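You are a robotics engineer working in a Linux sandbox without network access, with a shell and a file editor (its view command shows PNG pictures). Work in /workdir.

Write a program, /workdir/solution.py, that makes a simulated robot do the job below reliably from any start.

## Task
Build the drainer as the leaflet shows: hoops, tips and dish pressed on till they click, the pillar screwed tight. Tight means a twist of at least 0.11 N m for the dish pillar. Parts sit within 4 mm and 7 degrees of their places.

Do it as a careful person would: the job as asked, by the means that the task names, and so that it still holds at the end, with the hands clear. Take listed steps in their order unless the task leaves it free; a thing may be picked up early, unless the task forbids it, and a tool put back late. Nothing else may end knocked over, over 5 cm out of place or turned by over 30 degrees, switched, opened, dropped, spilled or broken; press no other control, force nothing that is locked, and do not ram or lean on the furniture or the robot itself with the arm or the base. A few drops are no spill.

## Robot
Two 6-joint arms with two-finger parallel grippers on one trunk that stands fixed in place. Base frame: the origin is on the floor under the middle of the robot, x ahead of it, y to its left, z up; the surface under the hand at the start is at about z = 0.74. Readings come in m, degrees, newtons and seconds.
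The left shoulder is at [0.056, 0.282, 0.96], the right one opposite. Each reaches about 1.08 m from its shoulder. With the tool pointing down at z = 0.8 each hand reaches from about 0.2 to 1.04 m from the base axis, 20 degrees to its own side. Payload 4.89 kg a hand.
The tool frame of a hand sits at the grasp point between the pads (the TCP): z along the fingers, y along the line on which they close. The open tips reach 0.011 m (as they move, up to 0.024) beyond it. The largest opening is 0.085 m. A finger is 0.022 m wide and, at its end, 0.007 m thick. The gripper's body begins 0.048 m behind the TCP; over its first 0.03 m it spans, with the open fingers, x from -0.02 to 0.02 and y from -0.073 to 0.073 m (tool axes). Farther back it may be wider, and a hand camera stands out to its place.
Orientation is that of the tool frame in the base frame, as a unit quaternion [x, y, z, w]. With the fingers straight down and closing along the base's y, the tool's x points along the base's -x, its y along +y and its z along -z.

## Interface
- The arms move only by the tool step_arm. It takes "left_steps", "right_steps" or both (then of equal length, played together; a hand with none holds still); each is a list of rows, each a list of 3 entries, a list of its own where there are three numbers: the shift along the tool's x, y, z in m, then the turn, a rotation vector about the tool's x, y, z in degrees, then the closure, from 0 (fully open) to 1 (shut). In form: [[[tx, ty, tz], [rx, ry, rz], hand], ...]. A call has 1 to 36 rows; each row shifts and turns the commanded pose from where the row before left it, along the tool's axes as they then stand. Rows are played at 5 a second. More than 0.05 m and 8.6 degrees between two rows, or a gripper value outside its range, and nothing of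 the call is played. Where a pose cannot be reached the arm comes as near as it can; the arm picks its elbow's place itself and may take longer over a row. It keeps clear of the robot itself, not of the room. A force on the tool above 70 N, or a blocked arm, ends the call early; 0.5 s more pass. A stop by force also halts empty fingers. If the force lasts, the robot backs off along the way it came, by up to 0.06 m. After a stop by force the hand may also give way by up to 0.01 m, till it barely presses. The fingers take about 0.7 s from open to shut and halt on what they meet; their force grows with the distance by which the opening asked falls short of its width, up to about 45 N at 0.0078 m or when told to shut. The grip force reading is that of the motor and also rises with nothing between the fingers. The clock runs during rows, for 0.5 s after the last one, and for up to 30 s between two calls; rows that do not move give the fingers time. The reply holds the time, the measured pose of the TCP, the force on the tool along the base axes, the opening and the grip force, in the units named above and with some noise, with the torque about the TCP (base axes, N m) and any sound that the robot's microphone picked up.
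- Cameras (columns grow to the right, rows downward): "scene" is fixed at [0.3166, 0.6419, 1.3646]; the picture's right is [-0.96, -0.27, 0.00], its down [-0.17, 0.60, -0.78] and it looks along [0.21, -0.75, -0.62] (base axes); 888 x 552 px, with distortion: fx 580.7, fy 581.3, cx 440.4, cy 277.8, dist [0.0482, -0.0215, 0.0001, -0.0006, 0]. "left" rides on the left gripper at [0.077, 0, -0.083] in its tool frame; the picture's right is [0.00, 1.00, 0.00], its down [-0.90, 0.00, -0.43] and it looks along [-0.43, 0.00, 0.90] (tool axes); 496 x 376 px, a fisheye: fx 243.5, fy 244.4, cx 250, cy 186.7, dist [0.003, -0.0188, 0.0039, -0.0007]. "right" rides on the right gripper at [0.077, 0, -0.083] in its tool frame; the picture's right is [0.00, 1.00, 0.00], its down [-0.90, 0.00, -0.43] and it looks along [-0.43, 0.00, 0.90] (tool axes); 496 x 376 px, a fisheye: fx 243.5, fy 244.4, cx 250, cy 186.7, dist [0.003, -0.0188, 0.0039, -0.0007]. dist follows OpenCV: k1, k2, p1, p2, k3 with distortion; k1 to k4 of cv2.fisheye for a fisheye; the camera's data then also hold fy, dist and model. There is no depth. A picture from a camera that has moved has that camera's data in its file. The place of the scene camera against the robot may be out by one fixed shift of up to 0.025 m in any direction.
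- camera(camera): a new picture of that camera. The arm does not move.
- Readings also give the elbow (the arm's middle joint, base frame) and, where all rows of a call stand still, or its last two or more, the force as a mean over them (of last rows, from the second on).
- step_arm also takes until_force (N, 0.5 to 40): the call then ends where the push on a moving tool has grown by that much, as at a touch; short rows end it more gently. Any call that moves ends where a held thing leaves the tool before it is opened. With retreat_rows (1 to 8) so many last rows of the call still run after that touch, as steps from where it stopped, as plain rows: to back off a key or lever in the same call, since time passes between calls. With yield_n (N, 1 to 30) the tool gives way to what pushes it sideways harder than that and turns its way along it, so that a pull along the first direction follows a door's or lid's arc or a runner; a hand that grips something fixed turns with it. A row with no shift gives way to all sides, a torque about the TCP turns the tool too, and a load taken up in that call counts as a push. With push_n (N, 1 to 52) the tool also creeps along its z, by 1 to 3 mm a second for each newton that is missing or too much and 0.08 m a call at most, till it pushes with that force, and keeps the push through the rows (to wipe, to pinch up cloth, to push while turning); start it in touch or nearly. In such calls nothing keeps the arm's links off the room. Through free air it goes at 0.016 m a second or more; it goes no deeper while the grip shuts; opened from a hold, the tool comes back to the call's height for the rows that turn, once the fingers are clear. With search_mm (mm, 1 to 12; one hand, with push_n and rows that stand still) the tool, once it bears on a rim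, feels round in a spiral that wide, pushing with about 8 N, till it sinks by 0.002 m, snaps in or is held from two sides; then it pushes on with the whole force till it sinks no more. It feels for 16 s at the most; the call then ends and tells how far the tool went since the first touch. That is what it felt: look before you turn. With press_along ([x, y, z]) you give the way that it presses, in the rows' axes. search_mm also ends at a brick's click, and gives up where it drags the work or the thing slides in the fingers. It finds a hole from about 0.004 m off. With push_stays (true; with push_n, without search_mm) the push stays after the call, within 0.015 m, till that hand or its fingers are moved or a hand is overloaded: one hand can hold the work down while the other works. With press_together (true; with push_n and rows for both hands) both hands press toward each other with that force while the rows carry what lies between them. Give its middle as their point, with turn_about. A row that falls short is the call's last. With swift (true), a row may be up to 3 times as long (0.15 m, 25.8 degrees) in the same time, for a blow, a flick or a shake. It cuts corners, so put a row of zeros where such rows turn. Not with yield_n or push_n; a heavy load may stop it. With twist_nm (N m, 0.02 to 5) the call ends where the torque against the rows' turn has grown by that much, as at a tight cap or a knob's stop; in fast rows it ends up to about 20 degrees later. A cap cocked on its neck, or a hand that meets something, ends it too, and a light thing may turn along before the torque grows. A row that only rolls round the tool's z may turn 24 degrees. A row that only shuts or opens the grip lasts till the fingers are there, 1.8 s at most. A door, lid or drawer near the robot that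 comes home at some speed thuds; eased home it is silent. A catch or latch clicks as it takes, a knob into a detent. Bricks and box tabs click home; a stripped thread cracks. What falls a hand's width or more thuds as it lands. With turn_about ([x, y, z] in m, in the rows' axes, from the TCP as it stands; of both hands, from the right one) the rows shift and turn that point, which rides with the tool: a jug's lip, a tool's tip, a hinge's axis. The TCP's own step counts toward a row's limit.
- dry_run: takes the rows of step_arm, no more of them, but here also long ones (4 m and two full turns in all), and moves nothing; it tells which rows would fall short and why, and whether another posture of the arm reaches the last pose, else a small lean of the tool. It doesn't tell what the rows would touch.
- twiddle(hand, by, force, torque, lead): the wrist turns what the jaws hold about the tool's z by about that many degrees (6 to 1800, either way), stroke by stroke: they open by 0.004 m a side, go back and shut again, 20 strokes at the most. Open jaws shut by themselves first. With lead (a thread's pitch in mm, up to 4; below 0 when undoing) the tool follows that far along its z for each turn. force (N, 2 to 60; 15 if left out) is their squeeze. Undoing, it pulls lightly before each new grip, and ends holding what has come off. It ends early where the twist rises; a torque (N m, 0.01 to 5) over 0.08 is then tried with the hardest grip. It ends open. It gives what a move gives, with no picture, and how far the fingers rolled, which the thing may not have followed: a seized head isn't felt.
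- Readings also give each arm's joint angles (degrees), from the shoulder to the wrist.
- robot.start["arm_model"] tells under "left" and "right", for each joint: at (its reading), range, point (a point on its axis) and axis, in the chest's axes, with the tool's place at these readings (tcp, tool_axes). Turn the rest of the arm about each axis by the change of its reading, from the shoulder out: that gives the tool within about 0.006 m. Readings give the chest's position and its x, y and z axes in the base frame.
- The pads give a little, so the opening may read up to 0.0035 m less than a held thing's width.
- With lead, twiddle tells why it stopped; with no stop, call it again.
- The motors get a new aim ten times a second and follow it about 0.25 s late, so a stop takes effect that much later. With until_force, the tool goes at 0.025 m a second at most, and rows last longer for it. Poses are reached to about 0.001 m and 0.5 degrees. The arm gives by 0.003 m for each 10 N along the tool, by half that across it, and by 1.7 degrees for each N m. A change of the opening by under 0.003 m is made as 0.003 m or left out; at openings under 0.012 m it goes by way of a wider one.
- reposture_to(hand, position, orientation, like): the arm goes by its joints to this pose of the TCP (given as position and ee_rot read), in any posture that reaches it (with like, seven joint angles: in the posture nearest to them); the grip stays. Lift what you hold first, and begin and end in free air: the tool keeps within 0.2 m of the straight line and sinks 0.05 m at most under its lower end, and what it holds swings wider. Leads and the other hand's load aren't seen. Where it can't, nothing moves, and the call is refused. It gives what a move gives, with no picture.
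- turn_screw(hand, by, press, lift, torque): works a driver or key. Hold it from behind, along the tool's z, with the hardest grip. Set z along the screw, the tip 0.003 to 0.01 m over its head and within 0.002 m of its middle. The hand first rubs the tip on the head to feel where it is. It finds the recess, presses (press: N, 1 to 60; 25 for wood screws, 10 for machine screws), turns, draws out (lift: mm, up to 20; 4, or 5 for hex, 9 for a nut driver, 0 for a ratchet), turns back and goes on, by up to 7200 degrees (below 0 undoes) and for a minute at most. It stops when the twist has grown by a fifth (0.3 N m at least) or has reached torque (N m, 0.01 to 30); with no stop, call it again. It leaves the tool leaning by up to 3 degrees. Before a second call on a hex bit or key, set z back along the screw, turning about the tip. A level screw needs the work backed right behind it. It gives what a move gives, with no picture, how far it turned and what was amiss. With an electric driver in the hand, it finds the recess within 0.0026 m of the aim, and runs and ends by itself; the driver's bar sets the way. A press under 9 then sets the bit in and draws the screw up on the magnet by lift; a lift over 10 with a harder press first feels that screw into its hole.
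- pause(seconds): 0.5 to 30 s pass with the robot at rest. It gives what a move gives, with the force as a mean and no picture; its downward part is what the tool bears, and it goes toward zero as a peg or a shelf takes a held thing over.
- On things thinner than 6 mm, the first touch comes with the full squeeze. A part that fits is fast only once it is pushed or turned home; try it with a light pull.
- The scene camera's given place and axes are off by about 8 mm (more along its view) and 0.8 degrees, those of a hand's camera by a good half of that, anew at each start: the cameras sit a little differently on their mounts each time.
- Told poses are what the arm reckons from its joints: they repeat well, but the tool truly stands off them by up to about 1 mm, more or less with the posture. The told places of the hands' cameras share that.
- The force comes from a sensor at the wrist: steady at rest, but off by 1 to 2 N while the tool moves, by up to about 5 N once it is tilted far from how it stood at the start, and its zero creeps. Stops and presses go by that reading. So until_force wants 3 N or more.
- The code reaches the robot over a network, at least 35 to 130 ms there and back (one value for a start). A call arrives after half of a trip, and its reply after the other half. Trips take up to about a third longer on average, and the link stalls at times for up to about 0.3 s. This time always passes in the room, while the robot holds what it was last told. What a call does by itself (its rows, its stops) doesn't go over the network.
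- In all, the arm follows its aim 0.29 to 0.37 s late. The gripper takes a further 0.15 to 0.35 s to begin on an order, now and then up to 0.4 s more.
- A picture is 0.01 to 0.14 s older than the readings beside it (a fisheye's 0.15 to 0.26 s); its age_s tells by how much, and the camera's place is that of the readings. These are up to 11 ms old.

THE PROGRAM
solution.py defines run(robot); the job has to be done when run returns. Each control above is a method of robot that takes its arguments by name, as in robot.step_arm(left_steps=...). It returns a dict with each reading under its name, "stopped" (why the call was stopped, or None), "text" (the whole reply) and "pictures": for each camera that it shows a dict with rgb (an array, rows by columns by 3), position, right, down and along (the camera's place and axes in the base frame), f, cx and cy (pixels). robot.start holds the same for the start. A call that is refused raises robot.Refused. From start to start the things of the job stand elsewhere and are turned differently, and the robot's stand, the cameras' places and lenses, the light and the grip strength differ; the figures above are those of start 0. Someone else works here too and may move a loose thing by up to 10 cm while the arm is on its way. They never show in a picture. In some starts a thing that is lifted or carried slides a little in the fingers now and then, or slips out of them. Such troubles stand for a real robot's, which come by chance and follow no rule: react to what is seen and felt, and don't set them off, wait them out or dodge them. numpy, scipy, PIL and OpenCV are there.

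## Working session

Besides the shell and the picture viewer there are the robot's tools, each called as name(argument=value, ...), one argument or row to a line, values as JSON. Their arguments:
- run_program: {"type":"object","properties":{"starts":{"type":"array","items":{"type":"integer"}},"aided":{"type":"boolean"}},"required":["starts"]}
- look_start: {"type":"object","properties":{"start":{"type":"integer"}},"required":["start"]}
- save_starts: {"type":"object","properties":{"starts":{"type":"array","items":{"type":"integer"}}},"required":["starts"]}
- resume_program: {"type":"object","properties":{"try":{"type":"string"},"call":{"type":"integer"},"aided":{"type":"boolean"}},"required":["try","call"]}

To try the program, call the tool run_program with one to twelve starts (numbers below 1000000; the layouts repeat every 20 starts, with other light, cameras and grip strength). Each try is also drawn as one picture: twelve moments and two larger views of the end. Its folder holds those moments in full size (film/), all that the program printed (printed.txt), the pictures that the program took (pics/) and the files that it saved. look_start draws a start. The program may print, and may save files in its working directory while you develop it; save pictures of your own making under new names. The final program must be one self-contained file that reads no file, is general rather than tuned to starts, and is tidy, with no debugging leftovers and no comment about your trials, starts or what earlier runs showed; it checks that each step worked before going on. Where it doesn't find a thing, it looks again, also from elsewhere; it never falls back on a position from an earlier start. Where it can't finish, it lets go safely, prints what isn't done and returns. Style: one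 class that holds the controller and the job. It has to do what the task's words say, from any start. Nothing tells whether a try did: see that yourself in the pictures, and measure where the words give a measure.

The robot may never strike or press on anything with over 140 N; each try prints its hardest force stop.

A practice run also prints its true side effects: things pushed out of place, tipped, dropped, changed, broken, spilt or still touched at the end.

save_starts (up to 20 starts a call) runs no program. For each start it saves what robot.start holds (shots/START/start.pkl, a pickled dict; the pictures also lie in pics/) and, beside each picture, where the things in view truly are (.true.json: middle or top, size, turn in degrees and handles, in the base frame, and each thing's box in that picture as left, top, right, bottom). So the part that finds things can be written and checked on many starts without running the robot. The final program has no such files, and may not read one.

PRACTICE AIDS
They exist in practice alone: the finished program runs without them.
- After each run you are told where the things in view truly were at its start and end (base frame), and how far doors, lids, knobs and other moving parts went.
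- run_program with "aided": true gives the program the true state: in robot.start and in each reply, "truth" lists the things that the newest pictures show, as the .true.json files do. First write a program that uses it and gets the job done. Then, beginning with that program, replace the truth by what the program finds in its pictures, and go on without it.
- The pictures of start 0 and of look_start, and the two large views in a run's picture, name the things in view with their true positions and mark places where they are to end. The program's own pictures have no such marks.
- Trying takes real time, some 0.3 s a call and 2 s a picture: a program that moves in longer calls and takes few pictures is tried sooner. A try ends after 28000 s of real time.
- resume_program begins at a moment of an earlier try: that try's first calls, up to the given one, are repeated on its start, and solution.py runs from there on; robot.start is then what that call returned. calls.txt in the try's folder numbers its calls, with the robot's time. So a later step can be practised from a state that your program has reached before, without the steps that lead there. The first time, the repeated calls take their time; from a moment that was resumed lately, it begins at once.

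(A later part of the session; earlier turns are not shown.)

```bash
cd /workdir; sed -n 300,600p dev/p5_robot.py
```

```text
    # ------------------------------------------------------------ planning

    def plan(self, part, ways, goals, hands=HANDS):
        """The hand, the grasp and the goal that leave the most room; its cost is infinite if no hand reaches."""
        land, best, costs = self.terrain(part), Record(part=part, cost=np.inf), {}

        def cost(hand, tool, opening):
            key = hand, opening, tool.round(4).tobytes()
            if key not in costs:
                costs[key] = strain(self.arms[hand], tool)
                if costs[key] < np.inf:
                    costs[key] += crowding(land, self.arms[hand], tool, opening)
            return costs[key]

        for hand, way in product(hands, ways):
            arm, start = self.arms[hand], part.pose @ way.pose
            first = 0.3 * self.parked(hand) + way.cost + abs(posture(arm, start).yaw) / 500
            first += 0 if self.held else cost(hand, start, way.opening)
            for goal in goals if first < best.cost else ():
                end = goal @ way.pose
                total = (first + cost(hand, end, way.opening) + np.linalg.norm((end - start)[:2, 3])
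                         + abs(posture(arm, end).yaw - posture(arm, start).yaw) / 400)
                if total < best.cost:
                    best = Record(part=part, hand=hand, way=way, goal=goal, cost=total)
        return best

    def free_places(self, part, attitude):
        """Poses on the table with room all round, the nearer ones first."""
        land = self.terrain(part)
        room = ndimage.distance_transform_edt(land.heights[..., 0] <= TABLE)[::10, ::10] * GROUND
        places = land.low + np.moveaxis(np.indices(room.shape), 0, -1) * 10 * GROUND
        low, high = self.ground.used
        room *= ((places > low + 0.02) & (places < high - 0.02)).all(-1)
        merit = np.minimum(room, 0.09) - 0.05 * np.linalg.norm(places - part.pose[:2, 3], axis=-1)
        spots = []
        for k in np.argsort(-merit, axis=None)[:np.count_nonzero(room > 0.6 * part.shape.radius + 0.022)]:
            place = places.reshape(-1, 2)[k]
            if len(spots) < 8 and all(np.linalg.norm(place - spot) > 0.045 for spot in spots):
                spots.append(place)
        return [shift(*spot, TABLE) @ turn(z=yaw) @ attitude for spot in spots for yaw in range(0, 360, 30)]

    def plan_to_stand(self, part):
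        """How to stand a part on a free place, or else how to lay it where there is room for that."""
        land, spec = self.terrain(part), KINDS[part.kind]
        ways = grasps(part.kind) if part.pose[2, 2] > 0.6 else []
        ways += pinches(part, land, (0, 20, 30, 40, 50, 60)) if part.pose[2, 2] < 0.9 else []
        direct = self.plan(part, ways, self.free_places(part, np.eye(4)))
        if direct.cost < 5 or part.pose[2, 2] > 0.6:
            return direct
        attitude = max((rest for rest in spec.fallen if rest[2, 2] > -0.5), key=lambda rest: rest[2, :3] @ part.pose[2, :3])
        lying = Record(kind=part.kind, pose=shift(z=TABLE) @ attitude)
        leaning = pinches(lying, Record(low=land.low, heights=np.zeros((1, 1, 1))), (40, 50))[:4]

        def hardship(goal):
            return min(strain(arm, goal @ way.pose) + crowding(land, arm, goal @ way.pose, way.opening)
                       for arm in self.arms.values() for way in leaning)

        aside = self.plan(part, ways, sorted(self.free_places(part, attitude), key=hardship)[:10])
        print("   direct", round(direct.cost, 1), "aside", round(aside.cost, 1))  #dev
        return aside if aside.cost + 4 < direct.cost else direct

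    # ------------------------------------------------------------ handling

    def clear_of(self, part, tool, opening, least=0.0):
        """The tool pose drawn back along the fingers, and that pose raised above the part."""
        back = tool @ shift(z=-0.02)
        top = max(apply(part.pose, part.shape.corners)[:, 2].max() + 0.012, least)
        return back, shift(z=max(top - apply(back, hand_points(opening))[:, 2].min(), 0)) @ back

    def pick(self, plan):
        part = plan.part
        if plan.cost == np.inf:
            raise RuntimeError(f"no hand can get at the {part.kind}")
        way = plan.way
        print("pick", part.kind, plan.hand, part.pose[:3, 3].round(3), "yaw", round(yaw_of(part.pose @ way.pose)), "to", round(yaw_of(plan.goal @ way.pose)), "lean", round(np.degrees(np.arccos(-(part.pose @ way.pose)[2, 2].clip(-1, 1)))), "cost", round(plan.cost, 1), "t", self.reading["time_s"])  #dev
        self.use(plan.hand)
        self.travel(self.clear_of(part, part.pose @ way.pose, way.opening, ABOVE_PARTS)[1], way.opening)
        sure, part.sure = part.sure, False
        if not self.confirm(part, [self.look()]) and not sure:
            raise RuntimeError(f"the {part.kind} is not where it was")
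        grasp = part.pose @ way.pose
        back, above = self.clear_of(part, grasp, way.opening)
        if gap(self.tool, above)[0] > 0.012 or np.linalg.norm((self.tool - above)[:2, 3]) > 0.0015:
            self.move(above)
        if self.feel([back] * leans(back) + [grasp], 6) and gap(self.tool, grasp)[0] > 0.0025:
            raise RuntimeError(f"the fingers met something beside the {part.kind}")
        self.grip(way.width - 0.009)
        if not -0.005 < self.opening - way.width < 0.003:
            self.grip(way.opening)
            raise RuntimeError(f"the fingers missed the {part.kind}")
        view = self.look()
        self.held = Record(part=part, pose=inverse(view.tool) @ part.pose, width=way.width, opening=way.opening)
        self.track_held(view, [0.0015, 0.001, 0.0005, 0.3, 0.3, 1.0])

    def carry(self, goal):
        """Takes the held part to a pose, and looks how it sits in the fingers there."""
        self.travel(goal @ inverse(self.held.pose))
        view = self.look()
        self.track_held(view, [0.0007, 0.0003, 0.0007, 0.3, 1.0, 0.3])
        return view

    def let_go(self):
        held, self.held = self.held, None
        held.part.pose = self.tool @ held.pose
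        self.grip(held.opening)
        back, above = self.clear_of(held.part, self.tool, held.opening)
        self.move(*[back] * leans(back), above, within=0.003)

    def set_down(self, goal):
        part = self.held.part
        self.carry(shift(z=0.012) @ goal)
        self.feel([shift(z=-0.004) @ goal @ inverse(self.held.pose)], 3)
        self.let_go()
        part.pose = shift(*(part.pose - goal)[:2, 3]) @ goal

    def seat(self, site, pose):
        """The pose of a part that is home at a site, turned as near to this pose as it fits."""
        seat, symmetry = site.host.part.pose @ site.pose, KINDS[site.kind].symmetry or 1
        return seat @ turn(z=symmetry * round(heading((inverse(seat) @ pose)[:3, 0]) / symmetry))

    def at_site(self, part, site):
        """Whether a part has found its way into a site."""
        seat = self.seat(site, part.pose)
        off = (part.pose - seat)[:3, 3]
        return np.linalg.norm(off[:2]) < 0.0025 and off[2] < site.within and gap(part.pose, seat)[1] < 6

    def bring(self, site, goal):
        """Carries the held part over its site and lowers it in."""
        part, host = self.held.part, site.host.part
        view = self.carry(shift(z=site.entry + 0.016) @ goal)
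        if not self.track_tray([view]):
            raise RuntimeError("the tray is not where it was")
        if host.kind in ("cup", "peg"):
            found = fit(host.shape, host.pose, [view], [0.0005, 0.0005, 0, 0, 0, 1.0 * (host.kind == "cup")],
                        ((4, 2.5), (2, 2)), self.things(host, part) + self.load())
            print("   host", round(found.quality, 2), round(found.seen), found.seen and (found.step * ([1000] * 3 + [1] * 3)).round(2))  #dev
            host.pose = found.pose
        home = self.seat(site, goal) @ inverse(self.held.pose)

        def height():
            print("   height", ((self.tool - home)[:3, 3] / MM).round(1), self.reading[self.hand + "_force"], self.clicked)  #dev
            return (self.tool - home)[2, 3]

        self.move(shift(z=site.entry + 0.009) @ home, within=0.0012)
        self.feel([shift(z=-0.003) @ home], 5)
        if height() > site.within:
            self.feel([shift(z=-0.008) @ home], 11)
            if height() > site.within and not self.clicked:
                self.play(self.still(5), push_n=10, search_mm=3)
                if height() > site.within and not self.clicked:
                    raise RuntimeError(f"the {part.kind} does not go in")

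    def touch_top(self, part):
        """Sets the shut fingers on a part's middle; returns how far over the part's foot they meet it."""
        self.grip(0)
        top = shift(*part.pose[:3, 3]) @ pointing_down(0, 0, finger_reach(0), yaw_of(self.tool))
        self.move(shift(z=KINDS[part.kind].height + 0.012) @ top, within=0.0015)
        self.feel([top], 4)
        print("   touched", part.kind, round((self.tool - top)[2, 3] / MM, 1))  #dev
        return (self.tool - top)[2, 3]

    def fasten(self, site):
        """Presses or screws the held part home as its kind asks, and lets go of it."""
        part, spec = self.held.part, KINDS[site.kind]
        if site.kind in CLICKING and not self.clicked:
            self.push(24)
            print("   pushed", self.clicked, self.reading[self.hand + "_force"])  #dev
        if site.kind == "pillar":
            self.screw()
        self.let_go()
        part.pose = self.seat(site, part.pose)
        if site.kind in CLICKING and not self.clicked:
            above = self.tool
            self.touch_top(part)
            for force in (32, 52):
                if not self.clicked:
                    self.play(self.still(8), push_n=force)
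                    print("   pressed", force, self.clicked, round((self.tool[2, 3] - finger_reach(0) - part.pose[2, 3]) / MM, 1))  #dev
            self.move(at_height(self.tool, above[2, 3] + 0.01), within=0.003)
            if not self.clicked:
                raise RuntimeError(f"the {site.kind} did not click")
        if site.kind == "pillar":
            above = self.tool
            proud = self.touch_top(part) - spec.height
            self.move(at_height(self.tool, above[2, 3] + 0.01), within=0.003)
            if abs(proud) > 0.003:
                raise RuntimeError("the pillar is not down on the tray")

    def screw(self):
        """Turns the pillar on till the twist shows that it is tight."""
        for _ in range(4):
            self.take_reading(self.robot.twiddle(hand=self.hand, by=1200, force=25, torque=TIGHT, lead=1.6))
            if "twist" in str(self.reading["stopped"]):
                return
        self.let_go()
        raise RuntimeError("the pillar does not get tight")

    # ------------------------------------------------------------ the job

    def on_tray(self, part):
        points = apply(inverse(self.tray.pose) @ part.pose, part.shape.corners)
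        return (np.abs(points[:, :2]) < TRAY.corners[:, :2].max(0)).all(1).any()

    def next_step(self):
        """Fills the next site, or gets a part ready for it."""
        sites = [site for site in self.sites if not site.part]
        kind, loose = sites[0].kind, [part for part in self.parts if not part.site]
        landed = [(site, part) for site in sites if site.kind == kind for part in loose
                  if part.kind == kind and self.at_site(part, site)]
        strays = [part for part in loose if self.on_tray(part)]
        ready = [part for part in loose if part.kind == kind and standing(part.pose)]
        if landed:
            site, part = landed[0]
            plan = self.plan(part, grasps(kind), [part.pose])
        elif strays or not ready:
            plan = min(map(self.plan_to_stand, strays or [part for part in loose if part.kind == kind]),
                       key=lambda plan: plan.cost)
            self.pick(plan)
            return self.set_down(plan.goal)
        else:
            site, seat = sites[0], sites[0].host.part.pose @ sites[0].pose
            goals = [seat @ turn(z=yaw) for yaw in range(0, 360, KINDS[kind].symmetry or 15)]
            plan = min((self.plan(part, grasps(kind), goals) for part in ready), key=lambda plan: plan.cost)
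        self.pick(plan)
        self.clicked = False
        if not landed:
            self.bring(site, plan.goal)
        self.fasten(site)
        plan.part.site, site.part = site, plan.part
        view = self.look()  #dev
        self.track_tray([view])  #dev
        found = fit(plan.part.shape, plan.part.pose, [view], [0.0005, 0.0005, 0.003, 0.5, 0.5, 0.5], others=self.things(plan.part))  #dev
        print("   seated", round(found.quality, 2), round(found.seen), found.seen and (found.step * ([1000] * 3 + [1] * 3)).round(2))  #dev

    def free_hand(self):
        """Draws the hand back from where it is, and stands what it holds on the table."""
        if not self.held:
            self.move(self.tool @ shift(z=-0.03), within=0.01)
            return
        part = self.held.part
        self.move(shift(z=0.03) @ self.tool, within=0.004)
        part.pose = self.tool @ self.held.pose
        way = Record(pose=inverse(self.held.pose), opening=self.held.opening, cost=0.0)
        plans = [self.plan(part, [way], self.free_places(part, attitude), [self.hand])
                 for attitude in [np.eye(4), *KINDS[part.kind].fallen]]
        plan = min(plans, key=lambda plan: plan.cost)
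        if plan.cost == np.inf:
            raise RuntimeError(f"there is no place to put the {part.kind} down")
        self.set_down(plan.goal)

    def work(self):
        """Clears up after any mishap, and then goes on with the leaflet to its end."""
        if not self.ground:
            self.set_up()
        if self.doubts:
            self.checkpoint()  #dev
            self.free_hand()
        while self.doubts:
            self.search(self.doubts[-1])
            self.doubts.pop()
        while not all(site.part for site in self.sites):
            self.checkpoint()  #dev
            self.next_step()

    def build(self):
        for _ in range(MOST_MISHAPS):
            try:
                self.work()
                break
            except LookupError as loss:
                print("Giving up:", loss)
                break
            except (RuntimeError, self.robot.Refused) as mishap:
                print("Mishap:", mishap)
                if self.give_up(mishap): break  #dev
                place = apply(self.tool, [0, 0, 0.03])[:2]
                if self.ground and all(np.linalg.norm(place - doubt) > 0.08 for doubt in self.doubts):
                    self.doubts.append(place)
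        self.checkpoint()  #dev
        for hand in HANDS:
            self.use(hand)
        undone = [site.kind for site in self.sites if not site.part]
        print("Not done: " + ", ".join(undone) if undone else "The drainer is built.")


def run(robot):
    Builder(robot).build()
```

```bash
cd /workdir; cat dev/tools.py dev/show.py dev/calls.py; cat dev/t4.py dev/t8.py
```

```text
import os,pickle,sys,glob,json,time
from scipy.spatial import cKDTree
for _f in ('p1_geometry','p2_kit','p3_vision','p4_room','p5_robot'):
    try: exec(open(f'/workdir/dev/{_f}.py').read())
    except FileNotFoundError: pass
def nominal():
    T=shift(0.077,0,-0.083); a=np.radians(25.4)
    T[:3,:3]=np.array([[0,1,0],[-np.cos(a),0,-np.sin(a)],[-np.sin(a),0,np.cos(a)]]).T
    return T
def overlay(lines,place,scale=4,pad=12,size=None,bare=False):
    out=[]
    for l in lines:
        px=place(l)
        if len(px)==0: continue
        lo=np.maximum(px.min(0)-pad,0).astype(int); hi=np.minimum(px.max(0)+pad,(495,375)).astype(int)
        im=np.clip(getattr(l.view,'rgb',l.view.image[...,:3]),0,255).astype(np.uint8)[lo[1]:hi[1],lo[0]:hi[0]]
        s=scale if size is None else size/max(im.shape[:2])
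        im=cv2.resize(im,None,fx=s,fy=s,interpolation=cv2.INTER_CUBIC)
        ok=(np.abs(l.offset)<1.3)&(l.clear>.3) if hasattr(l,'offset') else np.ones(len(px),bool)
        if not bare:
          for p,o in zip(px,ok):
            q=((p-lo+.5)*s-.5)*16
            cv2.circle(im,tuple(int(a) for a in q),18,(0,255,0) if o else (255,0,0),-1,cv2.LINE_AA,4)
        out.append(im[::-1,::-1])
    return out
def sheet(ims,name,width=1500):
    rows=[];row=[];w=0
    for m in ims:
        if w+m.shape[1]>width and row: rows.append(row);row=[];w=0
        row.append(m);w+=m.shape[1]
    rows.append(row)
    W=max(sum(m.shape[1] for m in r) for r in rows)
    out=np.zeros((sum(max(m.shape[0] for m in r) for r in rows),W,3),np.uint8);y=0
    for r in rows:
        x=0
        for m in r: out[y:y+m.shape[0],x:x+m.shape[1]]=m;x+=m.shape[1]
        y+=max(m.shape[0] for m in r)
    cv2.imwrite(name,out[:,:,::-1])
def load3():
    S=pickle.load(open('/workdir/runs/003_start0/shots.pkl','rb'))
    V=[]
    for s in S:
        v=make_view(s); v.tool=v.told@inverse(nominal()); v.rgb=s['rgb']; v.cam=s['cam']; V.append(v)
        if v.cam=='right': v.pose=v.told@mount_of([.00376,.00407,.0019,-.33,.35,.28])
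    return V
def mount_of(x): return shift(*x[:3])@turn(*x[3:6])
def measure(build,dims,pose,views,posespread,dimspread=1.0,rounds=((8,5),(4,2.5),(2.5,2),(2,2)),cams=None,others=()):
    """fit dims (dict) + pose (+ camera mounts) ; points move with dims via nearest-solid corner interpolation"""
    keys=list(dims); pose=pose.copy()
    for reaches in rounds:
        body=build(dims)
        lines=[contour(v,body,pose,others) for v in views]
        lines=[l for l in lines if len(l.points)]
        # derivative of every edge point wrt each dim: barycentric on own solid's corner pair
        tree=cKDTree(body.edges[:,:3]); own=np.concatenate([[i]*len(s.edges) for i,s in enumerate(body.solids)])
        D=[]
        for k in keys:
            d2=dict(dims); d2[k]+=0.01
            D.append([(np.asarray(p[0],float)*MM-s.corners)/0.01 for p,s in zip(build(d2,True),body.solids)])
        for l in lines:
            idx=tree.query(l.points)[1]; l.D=np.zeros((len(idx),3,len(keys)))
            for n,i in enumerate(idx):
                s=body.solids[own[i]]; e=body.edges[i]; rel=s.corners-e[:3]; t=rel@e[3:6]
                on=np.linalg.norm(rel-t[:,None]*e[3:6],axis=1)<1e-7
                a=np.flatnonzero(on&(t<=0)); b=np.flatnonzero(on&(t>0))
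                if not len(a) or not len(b): continue
                a=a[0];b=b[0];w=-t[a]/(t[b]-t[a])
                for j in range(len(keys)): l.D[n,:,j]=D[j][own[i]][a]*(1-w)+D[j][own[i]][b]*w
        nk=len(keys); names=list(cams or {})
        def place(l,x):
            P=apply(nudged(pose,x[:6]),l.points+l.D@x[6:6+nk])+x[l.j:l.j+3]
            if cams:
                j=6+nk+6*names.index(l.view.cam)
                return project(l.view,P,l.view.told@mount_of(x[j:j+6]))
            return project(l.view,P)
        x0=np.r_[np.zeros(6+nk),*[cams[n] for n in names]]
        sp=np.r_[posespread,[dimspread]*nk,*[[.005]*3+[.5]*3 for n in names]]
        for n,l in enumerate(lines): l.j=len(x0)+3*n
        x0=np.r_[x0,np.zeros(3*len(lines))]; sp=np.r_[sp,[.0002]*3*len(lines)]
        x,C=adjust(lines,place,x0,sp,reaches)
        ag=agreement(lines); off=np.concatenate([l.offset[(l.clear>.5)] for l in lines])
        show=lambda l,x=x,pose0=pose: project(l.view,apply(pose,l.points+l.D@x[6:6+nk])+x[l.j:l.j+3])
        pose=nudged(pose,x[:6])
        for j,k in enumerate(keys): dims[k]+=x[6+j]
        for j,n in enumerate(names):
            cams[n]=x[6+nk+6*j:12+nk+6*j]
            for v in views:
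                if v.cam==n: v.pose=v.told@mount_of(cams[n])
    print('agree %.2f mad %.2f'%(ag,np.median(np.abs(off))),'pose',pose[:3,3].round(4),rotation_vector(pose).round(2),{k:round(float(v),2) for k,v in dims.items()})
    return pose,lines,show
def load_log(d):
    f=open(d+'/log.pkl','rb'); start=pickle.load(f); log=[]
    if isinstance(start,tuple): start,log=start
    else:
        try:
            while True: log.append(pickle.load(f))
        except EOFError: pass
    for n,k,r in log:
        if isinstance(r,dict):
            for p in r['pictures'].values(): p['rgb']=cv2.imdecode(p['rgb'],1)
    return start,log
def truth(i):
    d={}
    for c in ['scene','left','right']:
        for t in json.load(open(f'/workdir/shots/{i%20}/pics/000_{c}.true.json'))['things']: d[(t['name'],tuple(t['centre']))]=t
    nm={'cup peg':'peg','chopstick cup':'cup','cup divider':'divider','plate hoop':'hoop','peg tip':'tip'}
    return [(nm[k[0]],np.array(k[1][:2]),t['yaw']+90) for k,t in d.items()]
def survey_views(i):
    start,log=load_log(f'/workdir/runs/004_start{i}'); V=[]
    for n,k,r in log:
        if n=='camera':
            p=r['pictures'][k['camera']]; v=make_view(p,Record(mount=np.eye(4),place=nominal(),neutral=0.),told_pose(p)@inverse(nominal()),FULLY_OPEN); v.rgb=p['rgb']; v.cam=v.hand=k['camera']; V.append(v)
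    return V
def first_call(d):
    for l in open(d+'/log.txt' if os.path.exists(d+'/log.txt') else d+'/printed.txt'):
        if l.startswith('resumed'): return int(l.strip().split('_')[-1][:-4])
    return 0
class _U(pickle.Unpickler):
    def persistent_load(s, k): return TRAY if k == 'tray' else SHAPES[k]
def states(d): return sorted(int(p.split('_')[-1][:-4]) for p in glob.glob(d+'/state_*.pkl'))
def load_state(d,n):
    n=max([m for m in states(d) if m<=n] or states(d)[:1]); b=Builder.__new__(Builder); b.__dict__.update(_U(open(d+f'/state_{n}.pkl','rb')).load()); b.n=n; return b
def log_views(d,b,lo=0,hi=10**6):
    start,log=load_log(d); last=start; V=[]
    for n,(nm,k,r) in enumerate(log,1+first_call(d)):
        if nm!='camera': last=r if 'time_s' in r else last; continue
        if not lo<=n<=hi or k['camera']=='scene': continue
        h=k['camera']; p=r['pictures'][h]; v=make_view(p,b.cameras[h],shift(*last[h+'_position']),last[h+'_gripper_width']); v.rgb=p['rgb']; v.hand=v.cam=h; v.n=n; V.append(v)
    return V
# show.py rundir call[:x0,y0,x1,y1] ... -> v/s.png  (pictures of the given calls, turned upright)
exec(open('/workdir/dev/tools.py').read())
ims=[]
for a in sys.argv[1:]:
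    if a.startswith('runs'): start,log=load_log('/workdir/'+a); first=first_call('/workdir/'+a); continue
    n,_,box=a.partition(':'); n=int(n)-first
    while log[n-1][0]!='camera': n-=1
    im=list(log[n-1][2]['pictures'].values())[0]['rgb'][::-1,::-1]
    if box:
        x0,y0,x1,y1=map(int,box.split(',')); im=cv2.resize(im[y0:y1,x0:x1],None,fx=372/(y1-y0),fy=372/(y1-y0),interpolation=cv2.INTER_CUBIC)
    im=im.copy(); cv2.putText(im,str(n+first),(4,20),0,.6,(255,255,0),2); ims.append(im)
sheet(ims,'/workdir/v/s.png',1500)
exec(open('/workdir/dev/tools.py').read())
np.set_printoptions(suppress=True,linewidth=200)
d='/workdir/'+sys.argv[1]; start,log=load_log(d); a,b=map(int,sys.argv[2:4]); first=first_call(d)
def tool(r,h):
    T=shift(*r[h+'_position']); T[:3,:3]=Rotation.from_quat(r[h+'_ee_rot']).as_matrix(); return T
last=start
for n,(nm,k,r) in enumerate(log,1+first):
    if nm=='camera': 
        if a<=n<=b: print(n,'cam')
        continue
    if a<=n<=b:
        h=k.get('hand') or ('left' if 'left_steps' in k else 'right'); A=tool(last,h); M=A.copy(); c=0
        for t,w,c in k.get(h+'_steps',[]): M=M@shift(*t)@turn(*w)
        T=tool(r,h)
        print(n,h[0],len(k.get(h+'_steps',[])),{x:y for x,y in k.items() if 'steps' not in x},'dt %.1f'%(r['time_s']-last['time_s']),'cmd',((M-A)[:3,3]*1e3).round(1),'got',((T-A)[:3,3]*1e3).round(1),rotation_vector(T@inverse(M)).round(1),'F',r[h+'_force'],'T',r[h+'_wrist_torque'],'w %.1f'%(r[h+'_gripper_width']*1e3),r[h+'_grip_force'],(r['stopped'] or '')[15:50])
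    last=r
__name__='x'
exec(open('/workdir/dev/t3.py').read())
out={}
for i in (1,3,4,7,8,10,13,18):
  V,T=calviews(i); t=time.time()
  S=[V[k] for k in (0,1,2,3,4,7,10,11,12,13,14,17)]
  lo=(0.33,T[1,3]-.42); hi=(0.95,T[1,3]+.55)
  P=identify(S,{k:v.count for k,v in KINDS.items()},lo,hi,[(TRAY,T)])
  tr=truth(i); out[i]=P
  print('start',i,len(P),round(time.time()-t,1),end=' ')
  for k in KINDS:
    print(k,end=' ')
    for p in P:
      if p.kind==k:
        d=min([np.linalg.norm(p.pose[:2,3]-xy) for n,xy,y in tr if n==k] or [0])
        print('%.2f%s%s'%(p.quality,'' if d<.003 else '(!%.0f)'%(d*1e3),'' if upright(p.pose) else 'L'),end=' ')
  print()
pickle.dump(out,open('/workdir/dev/parts4.pkl','wb'))
ims=[]
for i in out:
  V,T=calviews(i); S=[V[k] for k in (0,1,2,3,4,7,10,11,12,13,14,17)]
  lo=(0.33,T[1,3]-.48); hi=(1.02,T[1,3]+.6); t=time.time()
  H=fixtures(S,lo,hi,[(TRAY,T)]+[(KINDS[p.kind].shape,p.pose) for p in out[i]])
  im=cv2.applyColorMap(np.clip(H/.27*255,0,255).astype(np.uint8),cv2.COLORMAP_JET)[:,:,::-1].copy(); im[H==0]=0
  im=cv2.resize(im,None,fx=4,fy=4,interpolation=cv2.INTER_NEAREST)
  for p in out[i]+[Record(kind='tray',pose=T)]:
    b=TRAY if p.kind=='tray' else SHAPES[p.kind]
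    q=cv2.convexHull((((apply(p.pose,b.corners)[:,:2]-lo)/.006+.5)*4)[:,::-1].astype(np.int32)); cv2.polylines(im,[q],True,(255,255,255))
  im[:2]=255;im[:,:2]=255
  ims.append(im[::-1,::-1])
print(time.time()-t)
sheet(ims,'/workdir/v/s.png',1500)
# offline dry test of the planner on surveyed layouts
__name__='x'
exec(open('/workdir/dev/t3.py').read())
P=pickle.load(open('/workdir/dev/parts4.pkl','rb'))
for i in map(int,[a for a in sys.argv[1:] if a!='-a']):
    st=pickle.load(open(f'/workdir/shots/{i}/start.pkl','rb')); b=Builder(Record(start=st))
    V,T=calviews(i); S=[V[k] for k in (0,1,2,3,4,7,10,11,12,13,14,17)]; b.tray.pose=T; x,y=T[:2,3]
    b.parts=[Record(kind=p.kind,shape=SHAPES[p.kind],pose=p.pose,site=None,sure=False) for p in P[i]]
    low=np.array([x-.27,y-.55]); b.ground=Record(low=low-CELL,heights=fixtures(S,low,(x+.42,y+.65),b.things()))
    pl=np.array([p.pose[:2,3] for p in b.parts]); b.ground.used=pl.min(0),pl.max(0)
    out=[]; t=time.time()
    def pick(plan): b.cur=plan; T=plan.part.pose@plan.way.pose; out.append('%s:%s%d>%d(%.1f)'%(plan.part.kind,plan.hand[0],yaw_of(T),yaw_of(plan.goal@plan.way.pose),plan.cost)+('L%d w%.0f/%.0f'%(np.degrees(np.arccos(-T[2,2].clip(-1,1))),plan.way.width*1e3,plan.way.opening*1e3) if not standing(plan.part.pose) else ''))
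    def set_down(g): b.cur.part.pose=g; out.append(str(g[:2,3].round(2))+'U'*int(upright(g)))
    def bring(site,goal): b.cur.part.pose=goal
    b.pick,b.set_down,b.bring=pick,set_down,bring; b.fasten=lambda s:0; b.checkpoint=lambda:0; b.use=lambda h:0; b.look=lambda:V[0]; b.track_tray=lambda v:0
    _p=print; print=lambda *a,**k: _p(*a) if 'direct' in a[0] else 0
    while not all(s.part for s in b.sites) and len(out)<40: b.next_step()
    print=_p; print(i,round(time.time()-t,1),' '.join(out[8:] if '-a' not in sys.argv else out))
```

View /workdir/start0/pics/000_scene.png

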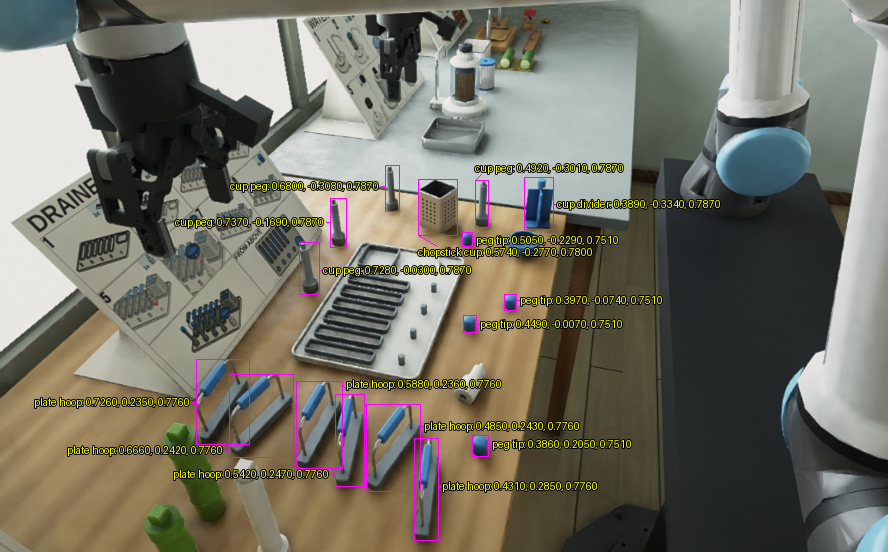

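```bash
cd /workdir; for d in runs/007_start1 runs/007_start3; do echo == $d; grep -v '^  part\|checkpoint' $d/log.txt | cut -c1-200 | head -150; done
```

```text
== runs/007_start1
tray (array([0.639, 0.03 , 0.737]), np.float64(0.8))
calibrated right [-0.9 -0.8  0.6] [0.6398 0.0296 0.74  ] 0.84
calibrated left [-0.7 -1.6  1.9] [0.6402 0.0293 0.74  ] 0.83
pick hoop left [0.688 0.254 0.74 ] yaw 64 to 0 lean 0 cost 0.6 t 81.7
   confirm hoop 0.94 276 [-0.1 -0.2  0. ]
   held 0.93 212 [ 0.3  0.4 -0.   0.  -0.   0.1] | wide 0.93 212 [ 0.3  0.4 -0.5 -0.  -0.6  0.1] 0.01 
   held 0.44 48 [ 0.1  0.1  0.1  0.1 -0.1  0. ] | wide 0.46 48 [-1.2  0.1  0.6  0.1 -0.9  0. ] 0.01 
   tray 0.85 4131 [ 0.03  0.58 -0.65 -0.05  0.03  0.02]
   height [-0.1 -0.6  6.4] [0.7, 0.1, -0.3] False
   height [-0.1 -0.2  1.5] [0.7, 0.0, 0.9] False
      #58 step_arm {'until_force': 24} 107.1 ['heard: snap']
   pushed True [-3.7, 2.3, 1.7]
   tray 0.83 4022 [ 0.45 -0.21 -0.66 -0.07 -0.01  0.08]
   seated 0.92 165 [-0.12  0.05 -0.44 -0.05 -0.13  0.03]
pick hoop left [0.756 0.267 0.74 ] yaw -80 to 0 lean 0 cost 5.3 t 110.1
   confirm hoop 0.94 369 [-0.2 -0.4  0. ]
   held 0.88 206 [-0.4  0.1 -0.   0.2 -0.   0.3] | wide 0.92 204 [-0.5  0.1 -0.5  0.2 -1.   0.2] 0.01 
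   held 0.36 53 [-0.   0.1  0.1  0.1 -0.2  0. ] | wide 0.73 40 [1.1 0.1 4.1 0.1 0.  0. ] 0.01 SLID
   tray 0.83 3834 [-0.1  -0.12 -0.66 -0.03  0.    0.02]
   height [-0.8 -0.4  6.8] [0.7, 0.0, 0.4] False
   height [-0.2 -0.3  2. ] [-0.7, -0.2, 2.2] False
      #74 step_arm {'until_force': 24} 131.7 ['heard: snap']
   pushed True [-2.9, 0.9, 0.1]
   tray 0.8 3777 [ 0.73 -0.02 -0.58 -0.07 -0.    0.1 ]
   seated 0.92 163 [-0.06  0.11 -0.87 -0.14 -0.09 -0.01]
pick hoop left [0.475 0.305 0.74 ] yaw -68 to 0 lean 0 cost 5.3 t 134.3
   confirm hoop 0.95 275 [-0.1  0.5  0. ]
   held 0.92 215 [-0.1 -0.  -0.1  0.2 -0.1 -0. ] | wide 0.89 205 [-0.6 -0.1 -0.9  0.3 -1.2  0.1] 0.01 
   held 0.46 54 [ 0.1  0.1 -0.1  0.1 -0.   0. ] | wide 0.65 131 [ 1.8 -0.5 -1.4  0.4  0.6 -0.1] 0.01 
   tray 0.86 3358 [ 0.26 -0.08 -0.53  0.    0.01 -0.04]
   height [-0.3  0.4  6. ] [0.1, -0.8, 1.0] False
      #89 step_arm {'until_force': 11} 152.9 ['heard: snap']
   height [-0.1 -0.   2.6] [0.0, 0.4, -6.2] True
   tray 0.81 3299 [ 0.87 -0.   -0.21  0.03 -0.   -0.06]
   seated 0.91 160 [-0.14  0.15 -0.55 -0.18 -0.14  0.27]
pick hoop left [0.539 0.263 0.74 ] yaw -82 to 0 lean 0 cost 5.7 t 156.1
   confirm hoop 0.9 275 [0.3 0.1 0. ]
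   held 0.9 212 [ 0.  -0.  -0.1  0.2 -0.  -0.5] | wide 0.9 212 [ 0.1 -0.1 -0.6  0.2 -0.3 -0.3] 0.01 
   held 0.46 51 [ 0.6  0.1  0.2  0.1 -0.5  0. ] | wide 0.52 50 [0.7 0.1 2.5 0.1 0.2 0.1] 0.01 
   tray 0.81 2922 [ 0.16  0.15 -0.54 -0.04 -0.05  0.02]
   height [-0.5 -0.1 10.4] [-0.4, -0.3, 0.8] False
   height [-0.5 -0.2 10.4] [0.3, 0.3, 0.0] False
      #105 step_arm {'push_n': 10, 'search_mm': 3} 178.0 ['the left tool went since the first touch: [-0.0006, -0.0002, -0.0058]', 'stopped in row 5 (left hand): it sank and bears again, or is held fr
   height [-1.3 -0.2  4.5] [0.0, 1.0, 1.4] False
Mishap: the hoop does not go in
   held 0.84 207 [-0.1  0.   0.5 -0.1 -0.2  0.1] | wide 0.9 210 [-0.6  0.   3.1 -0.3  0.6  0.2] 0.01 
search [0.67  0.085] {}
   tray 0.82 13333 [-0.21 -0.44 -0.14  0.08 -0.15 -0.02]
   confirm peg 0.89 556 [ 0.7 -0.2  0. ]
   confirm tip 0.93 211 [0.5 0.  0. ]
   confirm hoop 0.92 991 [ 1.2 -0.1  0. ]
pick hoop left [0.71  0.236 0.74 ] yaw 0 to 0 lean 0 cost 4.8 t 204.8
   confirm hoop 0.94 275 [-0.6  0.2  0. ]
   held 0.9 216 [ 0.1 -0.1  0.   0.   0.1  0.1] | wide 0.87 218 [ 0.2 -0.2  2.7  0.2  1.6  0. ] 0.01 
   held 0.58 57 [ 0.2  0.1 -0.2  0.1  0.3  0. ] | wide 0.59 55 [ 1.   0.1 -0.8  0.1  0.7  0. ] 0.01 
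   tray 0.84 2953 [ 0.14  0.44 -0.44 -0.01 -0.03  0.02]
   height [-0.5  0.2  6. ] [-0.5, 0.4, 0.6] False
   height [-0.7  0.2  5.9] [-2.2, 0.8, 1.5] False
      #134 step_arm {'push_n': 10, 'search_mm': 3} 241.9 ['the left tool went since the first touch: [-0.0036, 0.0006, -0.0048]']
   height [-4.2  1.   0.8] [3.7, -3.1, 6.8] False
      #135 step_arm {'until_force': 24} 243.7 ['heard: snap']
   pushed True [1.5, -0.6, -0.3]
   tray 0.79 3111 [-2.89 -0.29  0.15  0.06 -0.04  0.16]
   seated 0.91 156 [-0.09  0.21 -0.48 -0.23 -0.1  -0.08]
pick hoop left [0.588 0.277 0.74 ] yaw 81 to 0 lean 0 cost 6.9 t 246.2
   confirm hoop 0.92 276 [0.  0.2 0. ]
   held 0.93 209 [-0.  -0.2 -0.1  0.1 -0.   0.5] | wide 0.92 203 [-0.  -0.2 -0.9  0.1 -0.8  0.3] 0.01 
      #146 step_arm {} 260.2 ['stopped in row 18 (left hand): the held thing left the tool; the commanded pose is now the']
Mishap: the hoop slipped out of the fingers
search [0.667 0.118] {'hoop': 1}
   tray 0.72 11451 [ 0.06 -0.1  -0.08  0.02 -0.21  0.05]
   confirm peg 0.91 553 [-0.1  0.1  0. ]
   confirm tip 0.94 225 [-0.1  0.2  0. ]
   confirm hoop 0.96 751 [0.4 0.4 0. ]
Giving up: not to be found: hoop
Not done: hoop, hoop, cup, divider, pillar, dish, peg, peg, peg, peg, tip, tip, tip, tip
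== runs/007_start3
tray (array([0.632, 0.032, 0.739]), np.float64(0.92))
calibrated right [-0.9 -1.5 10.4] [0.64   0.0297 0.74  ] 0.86
calibrated left [-2.8  4.1  0.4] [0.6405 0.0295 0.74  ] 0.85
pick hoop left [0.583 0.264 0.74 ] yaw -76 to 0 lean 0 cost 0.6 t 81.5
   confirm hoop 0.92 320 [0.7 0.6 0. ]
   held 0.93 201 [-0.  -0.2 -0.1 -0.1 -0.  -0.4] | wide 0.93 201 [ 0.  -0.2 -0.6 -0.2 -0.2 -0.3] 0.01 
   held 0.48 56 [-0.2  0.1 -0.1  0.1 -0.2  0. ] | wide 0.64 49 [-0.8  0.1  0.   0.  -0.7  0.1] 0.01 
   tray 0.89 4002 [ 0.02  0.59 -0.55 -0.17 -0.03  0.  ]
   height [-0.7 -0.2  6.1] [-2.0, 0.4, 0.3] False
   height [0.  0.1 1.6] [-1.5, 0.5, 0.8] False
      #57 step_arm {'until_force': 24} 107.3 ['heard: snap']
   pushed True [-1.3, 0.6, -1.3]
   tray 0.86 3946 [ 0.28 -0.21 -0.26 -0.19 -0.06  0.09]
   seated 0.92 164 [ 0.02  0.12 -0.84 -0.16 -0.03 -0.06]
pick hoop left [0.501 0.211 0.74 ] yaw -88 to 0 lean 0 cost 5.3 t 109.8
   confirm hoop 0.94 373 [0.9 0.4 0. ]
   held 0.92 201 [-0.4 -0.2 -0.1  0.3 -0.1  0.4] | wide 0.89 201 [-0.3 -0.1 -1.4  0.2 -1.   0.3] 0.01 
      #68 step_arm {} 123.0 ['stopped in row 12 (left hand): the held thing left the tool; the commanded pose is now the']
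Mishap: the hoop slipped out of the fingers
search [0.598 0.104] {'hoop': 1}
   tray 0.82 14830 [ 0.16 -0.68  0.04 -0.05 -0.01 -0.09]
   confirm peg 0.93 543 [-0.1 -0.3  0. ]
   confirm tip 0.88 232 [0.5 0.5 0. ]
   confirm hoop 0.95 637 [-0.   0.5  0. ]
   confirm pillar 0.97 487 [ 0.7 -0.1 -0.3]
Giving up: not to be found: hoop
Not done: hoop, hoop, hoop, hoop, hoop, cup, divider, pillar, dish, peg, peg, peg, peg, tip, tip, tip, tip
```

```bash
cd /workdir; cat runs/005_start7/printed.txt | cut -c1-170 | sed -n 20,130p; ls runs/005_start7 runs/007_start1
```

```text
  part pillar [ 0.385 -0.451] 0.91 False
  part cup [ 0.893 -0.344] 0.74 True
== checkpoint 44
pick hoop left [0.441 0.025] yaw 85 to 0 cost 0.5 t 85.6
   confirm hoop 0.78 344 [0.2 0.7 0. ]
   width 0.0099 59.0 [-0.4, -0.9, 0.1]
   held 0.86 207 [ 0.2  -0.25 -0.2   0.14  0.03  0.13] [0.27 0.2  0.47 0.2  0.24 0.4 ]
   held 0.43 59 [ 0.03  0.07  0.    0.07 -0.08  0.03] [0.62 0.24 0.67 0.22 0.58 0.29]
   tray 0.75 4000 [ 0.57  0.53  0.16 -0.04 -0.04  0.04]
   move off left 0.66 0.33
   move off left 0.84 0.15
   move off left 0.66 0.15
      #55 step_arm {'until_force': 5} 113.7 ["stopped in row 4 (left hand): the force on the tool changed by as much as was asked; the commanded pose now lies on the row'
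   felt [-0.3 -0.1  1.5] [0.0, -0.3, 1.9] False
   pressed [-0.  -0.4  1.3] [-2.2, 1.4, 14.3] False
      #57 step_arm {'push_n': 30} 118.6 ['heard: snap']
   pressed [-0.4  0.   0.3] [-4.9, 5.6, 29.8] False
   pressed [-0.4 -0.1  0.2] [-9.2, 9.9, 48.8] False
   move off left 24.75 0.0
   tray 0.73 3930 [-0.13 -0.23 -0.1   0.02  0.06  0.05]
   seated 0.81 124 [ 0.07  0.1  -0.07 -0.06  0.2  -0.1 ]
== checkpoint 62
pick hoop left [0.746 0.147] yaw 88 to 0 cost 5.1 t 126.0
   confirm hoop 0.85 362 [-0.4  2.2  0. ]
   width 0.0099 58.5 [0.2, -0.7, -0.1]
   held 0.75 205 [-0.19 -0.62 -0.1   0.01 -0.09 -0.06] [0.25 0.2  0.47 0.19 0.25 0.4 ]
   held 0.6 39 [ 0.06  0.   -0.   -0.   -0.15 -0.  ] [0.62 0.24 0.68 0.22 0.59 0.29]
   tray 0.72 3698 [-0.07  0.28 -0.04 -0.04 -0.02 -0.04]
   move off left 0.6 0.21
   move off left 0.6 0.21
   move off left 0.98 0.61
      #75 step_arm {'until_force': 5} 147.9 ["stopped in row 4 (left hand): the force on the tool changed by as much as was asked; the commanded pose now lies on the row'
   felt [-0.  -0.6  1.7] [0.2, -1.1, 1.0] False
      #76 step_arm {'push_n': 15} 150.3 ['heard: snap']
   pressed [-0.  -0.2  0.4] [-3.0, 2.3, 14.0] False
   pressed [-0.  -0.2  0.4] [-6.9, 5.3, 29.6] False
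   pressed [-0.  -0.2  0.4] [-10.9, 9.2, 47.8] False
   move off left 24.72 0.0
   tray 0.73 3678 [-0.05 -0.35  0.1   0.07 -0.    0.02]
   seated 0.82 122 [ 0.14  0.18 -1.13 -0.14  0.23 -0.07]
== checkpoint 82
pick hoop left [0.537 0.1  ] yaw -83 to 0 cost 5.5 t 160.2
   confirm hoop 0.8 356 [ 0.1 -0.7  0. ]
   width 0.0099 58.4 [0.1, -0.8, 1.2]
   held 0.81 209 [-0.03 -0.74 -0.15  0.03 -0.06  0.13] [0.27 0.2  0.47 0.21 0.25 0.39]
   held 0.38 54 [ 0.1   0.12  0.03  0.13 -0.25  0.05] [0.62 0.24 0.68 0.22 0.58 0.29]
   tray 0.78 3269 [-0.03 -0.03 -0.01  0.03 -0.05 -0.04]
   move off left 1.1 0.23
      #93 step_arm {'until_force': 5} 179.7 ["stopped in row 5 (left hand): the force on the tool changed by as much as was asked; the commanded pose now lies on the row'
   felt [ 0.  -0.1  1.8] [0.5, -0.7, 1.9] False
   pressed [ 0.6 -0.2  1.4] [-1.3, 1.2, 14.7] False
      #95 step_arm {'push_n': 30} 184.5 ['heard: snap']
   pressed [0.  0.3 0.5] [-5.7, 5.0, 29.0] False
   pressed [0.  0.3 0.4] [-9.5, 7.8, 48.1] False
   move off left 23.58 0.0
   tray 0.76 3224 [ 0.13 -0.09 -0.01 -0.01  0.04  0.05]
   seated 0.87 163 [-0.07  0.15 -1.94 -0.19 -0.04 -0.05]
== checkpoint 100
pick hoop left [0.494 0.132] yaw 90 to 0 cost 5.1 t 192.0
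   confirm hoop 0.8 366 [0.3 0.3 0. ]
   width 0.0099 59.4 [-0.1, -0.6, 0.1]
   held 0.9 201 [-0.34 -0.19 -0.17  0.01 -0.01  0.12] [0.24 0.21 0.47 0.2  0.25 0.4 ]
   held 0.35 54 [ 0.05  0.05 -0.01  0.05 -0.11  0.01] [0.62 0.24 0.68 0.23 0.57 0.29]
   tray 0.77 2903 [ 0.13 -0.    0.07  0.02 -0.01 -0.05]
   move off left 0.56 0.22
   move off left 0.6 0.4
   move off left 1.09 0.22
      #112 step_arm {'until_force': 5} 213.8 ["stopped in row 5 (left hand): the force on the tool changed by as much as was asked; the commanded pose now lies on the row
   felt [0.1 0.3 1.3] [-0.8, -0.7, 1.2] False
   pressed [0.5 0.1 1.1] [-3.1, 1.0, 13.7] False
      #114 step_arm {'push_n': 30} 218.6 ['heard: snap']
   pressed [-0.1 -0.   0.4] [-8.7, 5.9, 30.4] False
   pressed [-0.2 -0.   0.3] [-11.4, 8.2, 46.8] False
   move off left 23.42 0.58
   tray 0.78 2851 [-0.25 -0.05  0.18  0.05  0.01 -0.02]
   seated 0.79 121 [ 0.09  0.23 -0.34 -0.25  0.25 -0.05]
== checkpoint 119
pick hoop left [0.602 0.119] yaw 88 to 0 cost 6.7 t 226.1
   confirm hoop 0.93 360 [-0.1  1.7  0. ]
   width 0.0099 58.8 [0.5, -0.4, 0.4]
   held 0.9 206 [ 0.11 -0.2  -0.13  0.07 -0.08  0.33] [0.24 0.24 0.47 0.19 0.24 0.44]
   held 0.42 61 [-0.02  0.04 -0.06  0.04 -0.03  0.01] [0.61 0.24 0.67 0.22 0.57 0.29]
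   tray 0.8 2301 [ 0.06  0.32 -0.53 -0.03  0.06 -0.01]
   move off left 0.47 0.56
   move off left 0.72 0.2
      #132 step_arm {'until_force': 5} 248.1 ["stopped in row 4 (left hand): the force on the tool changed by as much as was asked; the commanded pose now lies on the row
   felt [ 0.3 -0.4  1.7] [0.9, -0.7, 0.4] False
   pressed [ 1.  -0.7  1.5] [-0.1, 2.4, 16.0] False
      #134 step_arm {'push_n': 30} 252.9 ['heard: snap']
   pressed [0.2 0.  0.3] [-5.2, 3.8, 28.6] False
   pressed [ 0.2 -0.1  0.2] [-11.1, 7.9, 48.3] False
   move off left 22.52 0.51
   tray 0.71 2399 [ 0.03 -0.33  0.4   0.08  0.02  0.01]
   seated 0.84 123 [ 0.04  0.26 -1.66 -0.3   0.17 -0.01]
== checkpoint 139
pick hoop left [0.639 0.136] yaw 91 to 0 cost 5.1 t 260.8
   confirm hoop 0.88 359 [ 0.1 -0.2  0. ]
   width 0.0099 58.5 [0.2, -0.8, 0.9]
   held 0.88 205 [ 0.15 -0.27 -0.17  0.19 -0.05  0.45] [0.26 0.24 0.47 0.19 0.24 0.43]
   held 0.44 62 [-0.04  0.07 -0.    0.08  0.09  0.02] [0.62 0.23 0.67 0.22 0.57 0.29]
   tray 0.75 1634 [ 0.16  0.16 -0.14  0.01 -0.02  0.01]
      #149 step_arm {'until_force': 5} 279.0 ["stopped in row 5 (left hand): the force on the tool changed by as much as was asked; the commanded pose now lies on the row
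   felt [-0.1 -0.1  1. ] [-0.4, 0.5, 1.7] False
   pressed [ 0.6 -0.4  0.9] [-1.9, -0.1, 15.1] False
      #151 step_arm {'push_n': 30} 283.8 ['heard: snap']
   pressed [-0.1  0.1 -0.2] [-8.8, 4.7, 30.3] False
   pressed [-0.2  0.1 -0.4] [-10.2, 6.4, 46.8] False
   move off left 21.79 0.47
   tray 0.68 1785 [-0.1  -0.08  0.02 -0.    0.07 -0.05]
   seated 0.82 122 [-0.01  0.2  -0.03 -0.17  0.08 -0.01]
== checkpoint 156
runs/005_start7:
calls.txt
film
film.png
log.pkl
pics
printed.txt
solution.py
state_100.pkl
state_119.pkl
state_139.pkl
state_156.pkl
state_172.pkl
state_187.pkl
state_199.pkl
state_216.pkl
state_237.pkl
state_251.pkl
state_266.pkl
state_281.pkl
state_297.pkl
state_317.pkl
state_337.pkl
state_356.pkl
state_44.pkl
state_62.pkl
state_82.pkl

runs/007_start1:
calls.txt
film
film.png
log.pkl
log.txt
pics
printed.txt
solution.py
state_105.pkl
state_122.pkl
state_138.pkl
state_146.pkl
state_157.pkl
state_46.pkl
state_61.pkl
state_77.pkl
state_92.pkl
```

```bash
cd /workdir; grep -n -A32 '^TRAY_FLOOR' runs/005_start7/solution.py | cut -c1-170; grep -n -B2 -A14 'def track_held\|def track_tray' runs/005_start7/solution.py | cut -c1-170 | grep -v print; cat dev/t12.py
```

```text
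201:TRAY_FLOOR = 8.0
202-SLOTS = [(28.1, 121.9 - 33 * i) for i in range(6)]
203-PINS = [(-66.0, 117.8 - 56 * i) for i in range(4)]
204-CUP_SEAT = (49.2, -104.3)
205-STUD = (-60.3, -112.2)
206-
207-TRAY = shape(
208-    (block(194, 291, 11, 3.5, TRAY_FLOOR), FLOOR),
209-    *[(piece, FLOOR) for piece in fence(197.5, 295, 13, 3, 3.5, 13)],
210-    *[(piece, GREY) for at in SLOTS for piece in fence(107, 23, 4, 3.2, TRAY_FLOOR, 13, at)],
211-    *[(piece, GREY) for piece in fence(62.5, 62.5, 9, 2.2, TRAY_FLOOR, 18, CUP_SEAT)],
212-    *[(lathe([(9.3, TRAY_FLOOR), (9.3, 23.2), (7.3, 24.2)], at, 24), GREY) for at in PINS],
213-    (lathe([(7, TRAY_FLOOR), (7, 19.4), (5, 20.4)], STUD, 16), STEEL))
214-
215-WIRE_PATH = [(42, 0, 11), (42, 0, 54), (39, 0, 62), (32, 0, 66), (23, 0, 66)]
216-SHAPES = {
217-    "hoop": shape(
218-        (block(100, 16, 1.5, 0, 11.5), GREY), (block(47, 9.6, 1.5, 58.5, 72), BLUE),
219-        *[(rod(np.multiply(a, (side, 1, 1)), np.multiply(b, (side, 1, 1)), 4), WIRE)
220-          for side in (-1, 1) for a, b in zip(WIRE_PATH, WIRE_PATH[1:])]),
221-    "cup": shape((block(55.4, 55.4, 6, 0, 79.3), STEEL), (block(49, 49, 4, 79, 79.4), DARK)),
222-    "divider": shape(
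223-        (block(47.6, 47.6, 4, 0, 4), BLUE), (block(47.6, 3, 0.3, 4, 73.5), BLUE), (block(3, 47.6, 0.3, 4, 73.5), BLUE),
224-        (lathe([(6, 73.5), (6, 79.7)], sides=12), BLUE), (lathe([(15.6, 79.7), (15.6, 92.5), (13.6, 93.5)]), BLUE)),
225-    "pillar": shape(
226-        (lathe([(29.4, 0), (29.4, 28.6), (18.9, 35)]), WHITE), (lathe([(18.9, 35), (18.9, 54.8)]), WHITE),
227-        (lathe([(8.6, 54.8), (8.6, 63.7), (7, 64.5)]), WHITE)),
228-    "dish": shape(
229-        (lathe([(27.6, 0), (27.6, 10)]), BLUE), (lathe([(27.6, 10), (56.8, 14.4), (56.8, 27.4), (55.4, 28.1)]), BLUE)),
230-    "peg": shape(
231-        (lathe([(25.4, 0), (25.4, 17.5), (14.6, 22.6)]), GREY), (lathe([(14.6, 22.6), (14, 84.5)]), GREY),
232-        (lathe([(8.4, 84.5), (8.4, 93.7), (7, 94.4)]), GREY)),
233-    "tip": shape((lathe([(18.8, 0), (18.8, 17), (16.4, 19.6), (10, 20.6)]), BLUE)),
955-        return found.quality > KINDS[part.kind].convincing
956-
957:    def track_tray(self, view, load=()):
958-        """Refines the tray's pose, and so that of the parts on it, as this view has it."""
959-        others = self.things(self.tray, self.held and self.held.part) + list(load)
960-        found = fit(TRAY, self.tray.pose, [view], [0.003, 0.003, 0.001, 0.15, 0.15, 1], others=others)
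962-        change = found.pose @ inverse(self.tray.pose)
963-        for thing in [self.tray] + [part for part in self.parts if part.site]:
964-            thing.pose = change @ thing.pose
965-
966:    def track_held(self, view, spread):
967-        """Refines how the part sits in the fingers."""
968-        held = self.held
969-        found = fit(held.part.shape, held.pose, [view], spread, others=self.things(held.part), frames=[view.tool])
971-        return found
972-
973-    # ------------------------------------------------------------ planning
974-
975-    def plan(self, part, ways, goals):
976-        """The hand, the grasp and the goal that leave the most room, or None if no hand reaches."""
977-        land, best, costs = self.terrain(part), None, {}
978-
979-        def cost(hand, tool, opening):
980-            key = hand, tool.round(4).tobytes()
exec(open('/workdir/dev/tools.py').read())
for s in (20,22,24,25,26,29,30,38):
    d=f'/workdir/runs/006_start{s}'; b=load_state(d,45); V=log_views(d,b,b.n,400)
    v=V[1]; part=min([p for p in b.parts if p.kind=='hoop'],key=lambda p:np.linalg.norm((p.pose-v.tool)[:2,3])); b.hand='left'
    b.confirm(part,[V[0]]); b.held=Record(part=part,pose=inverse(v.tool)@part.pose,width=.01)
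    b.track_held(V[1],[0.0015, 0.001, 0.0005, 0.3, 0.3, 1.0]); b.track_held(V[2],[0.0007, 0.0003, 0.0007, 0.3, 1.0, 0.3])
```

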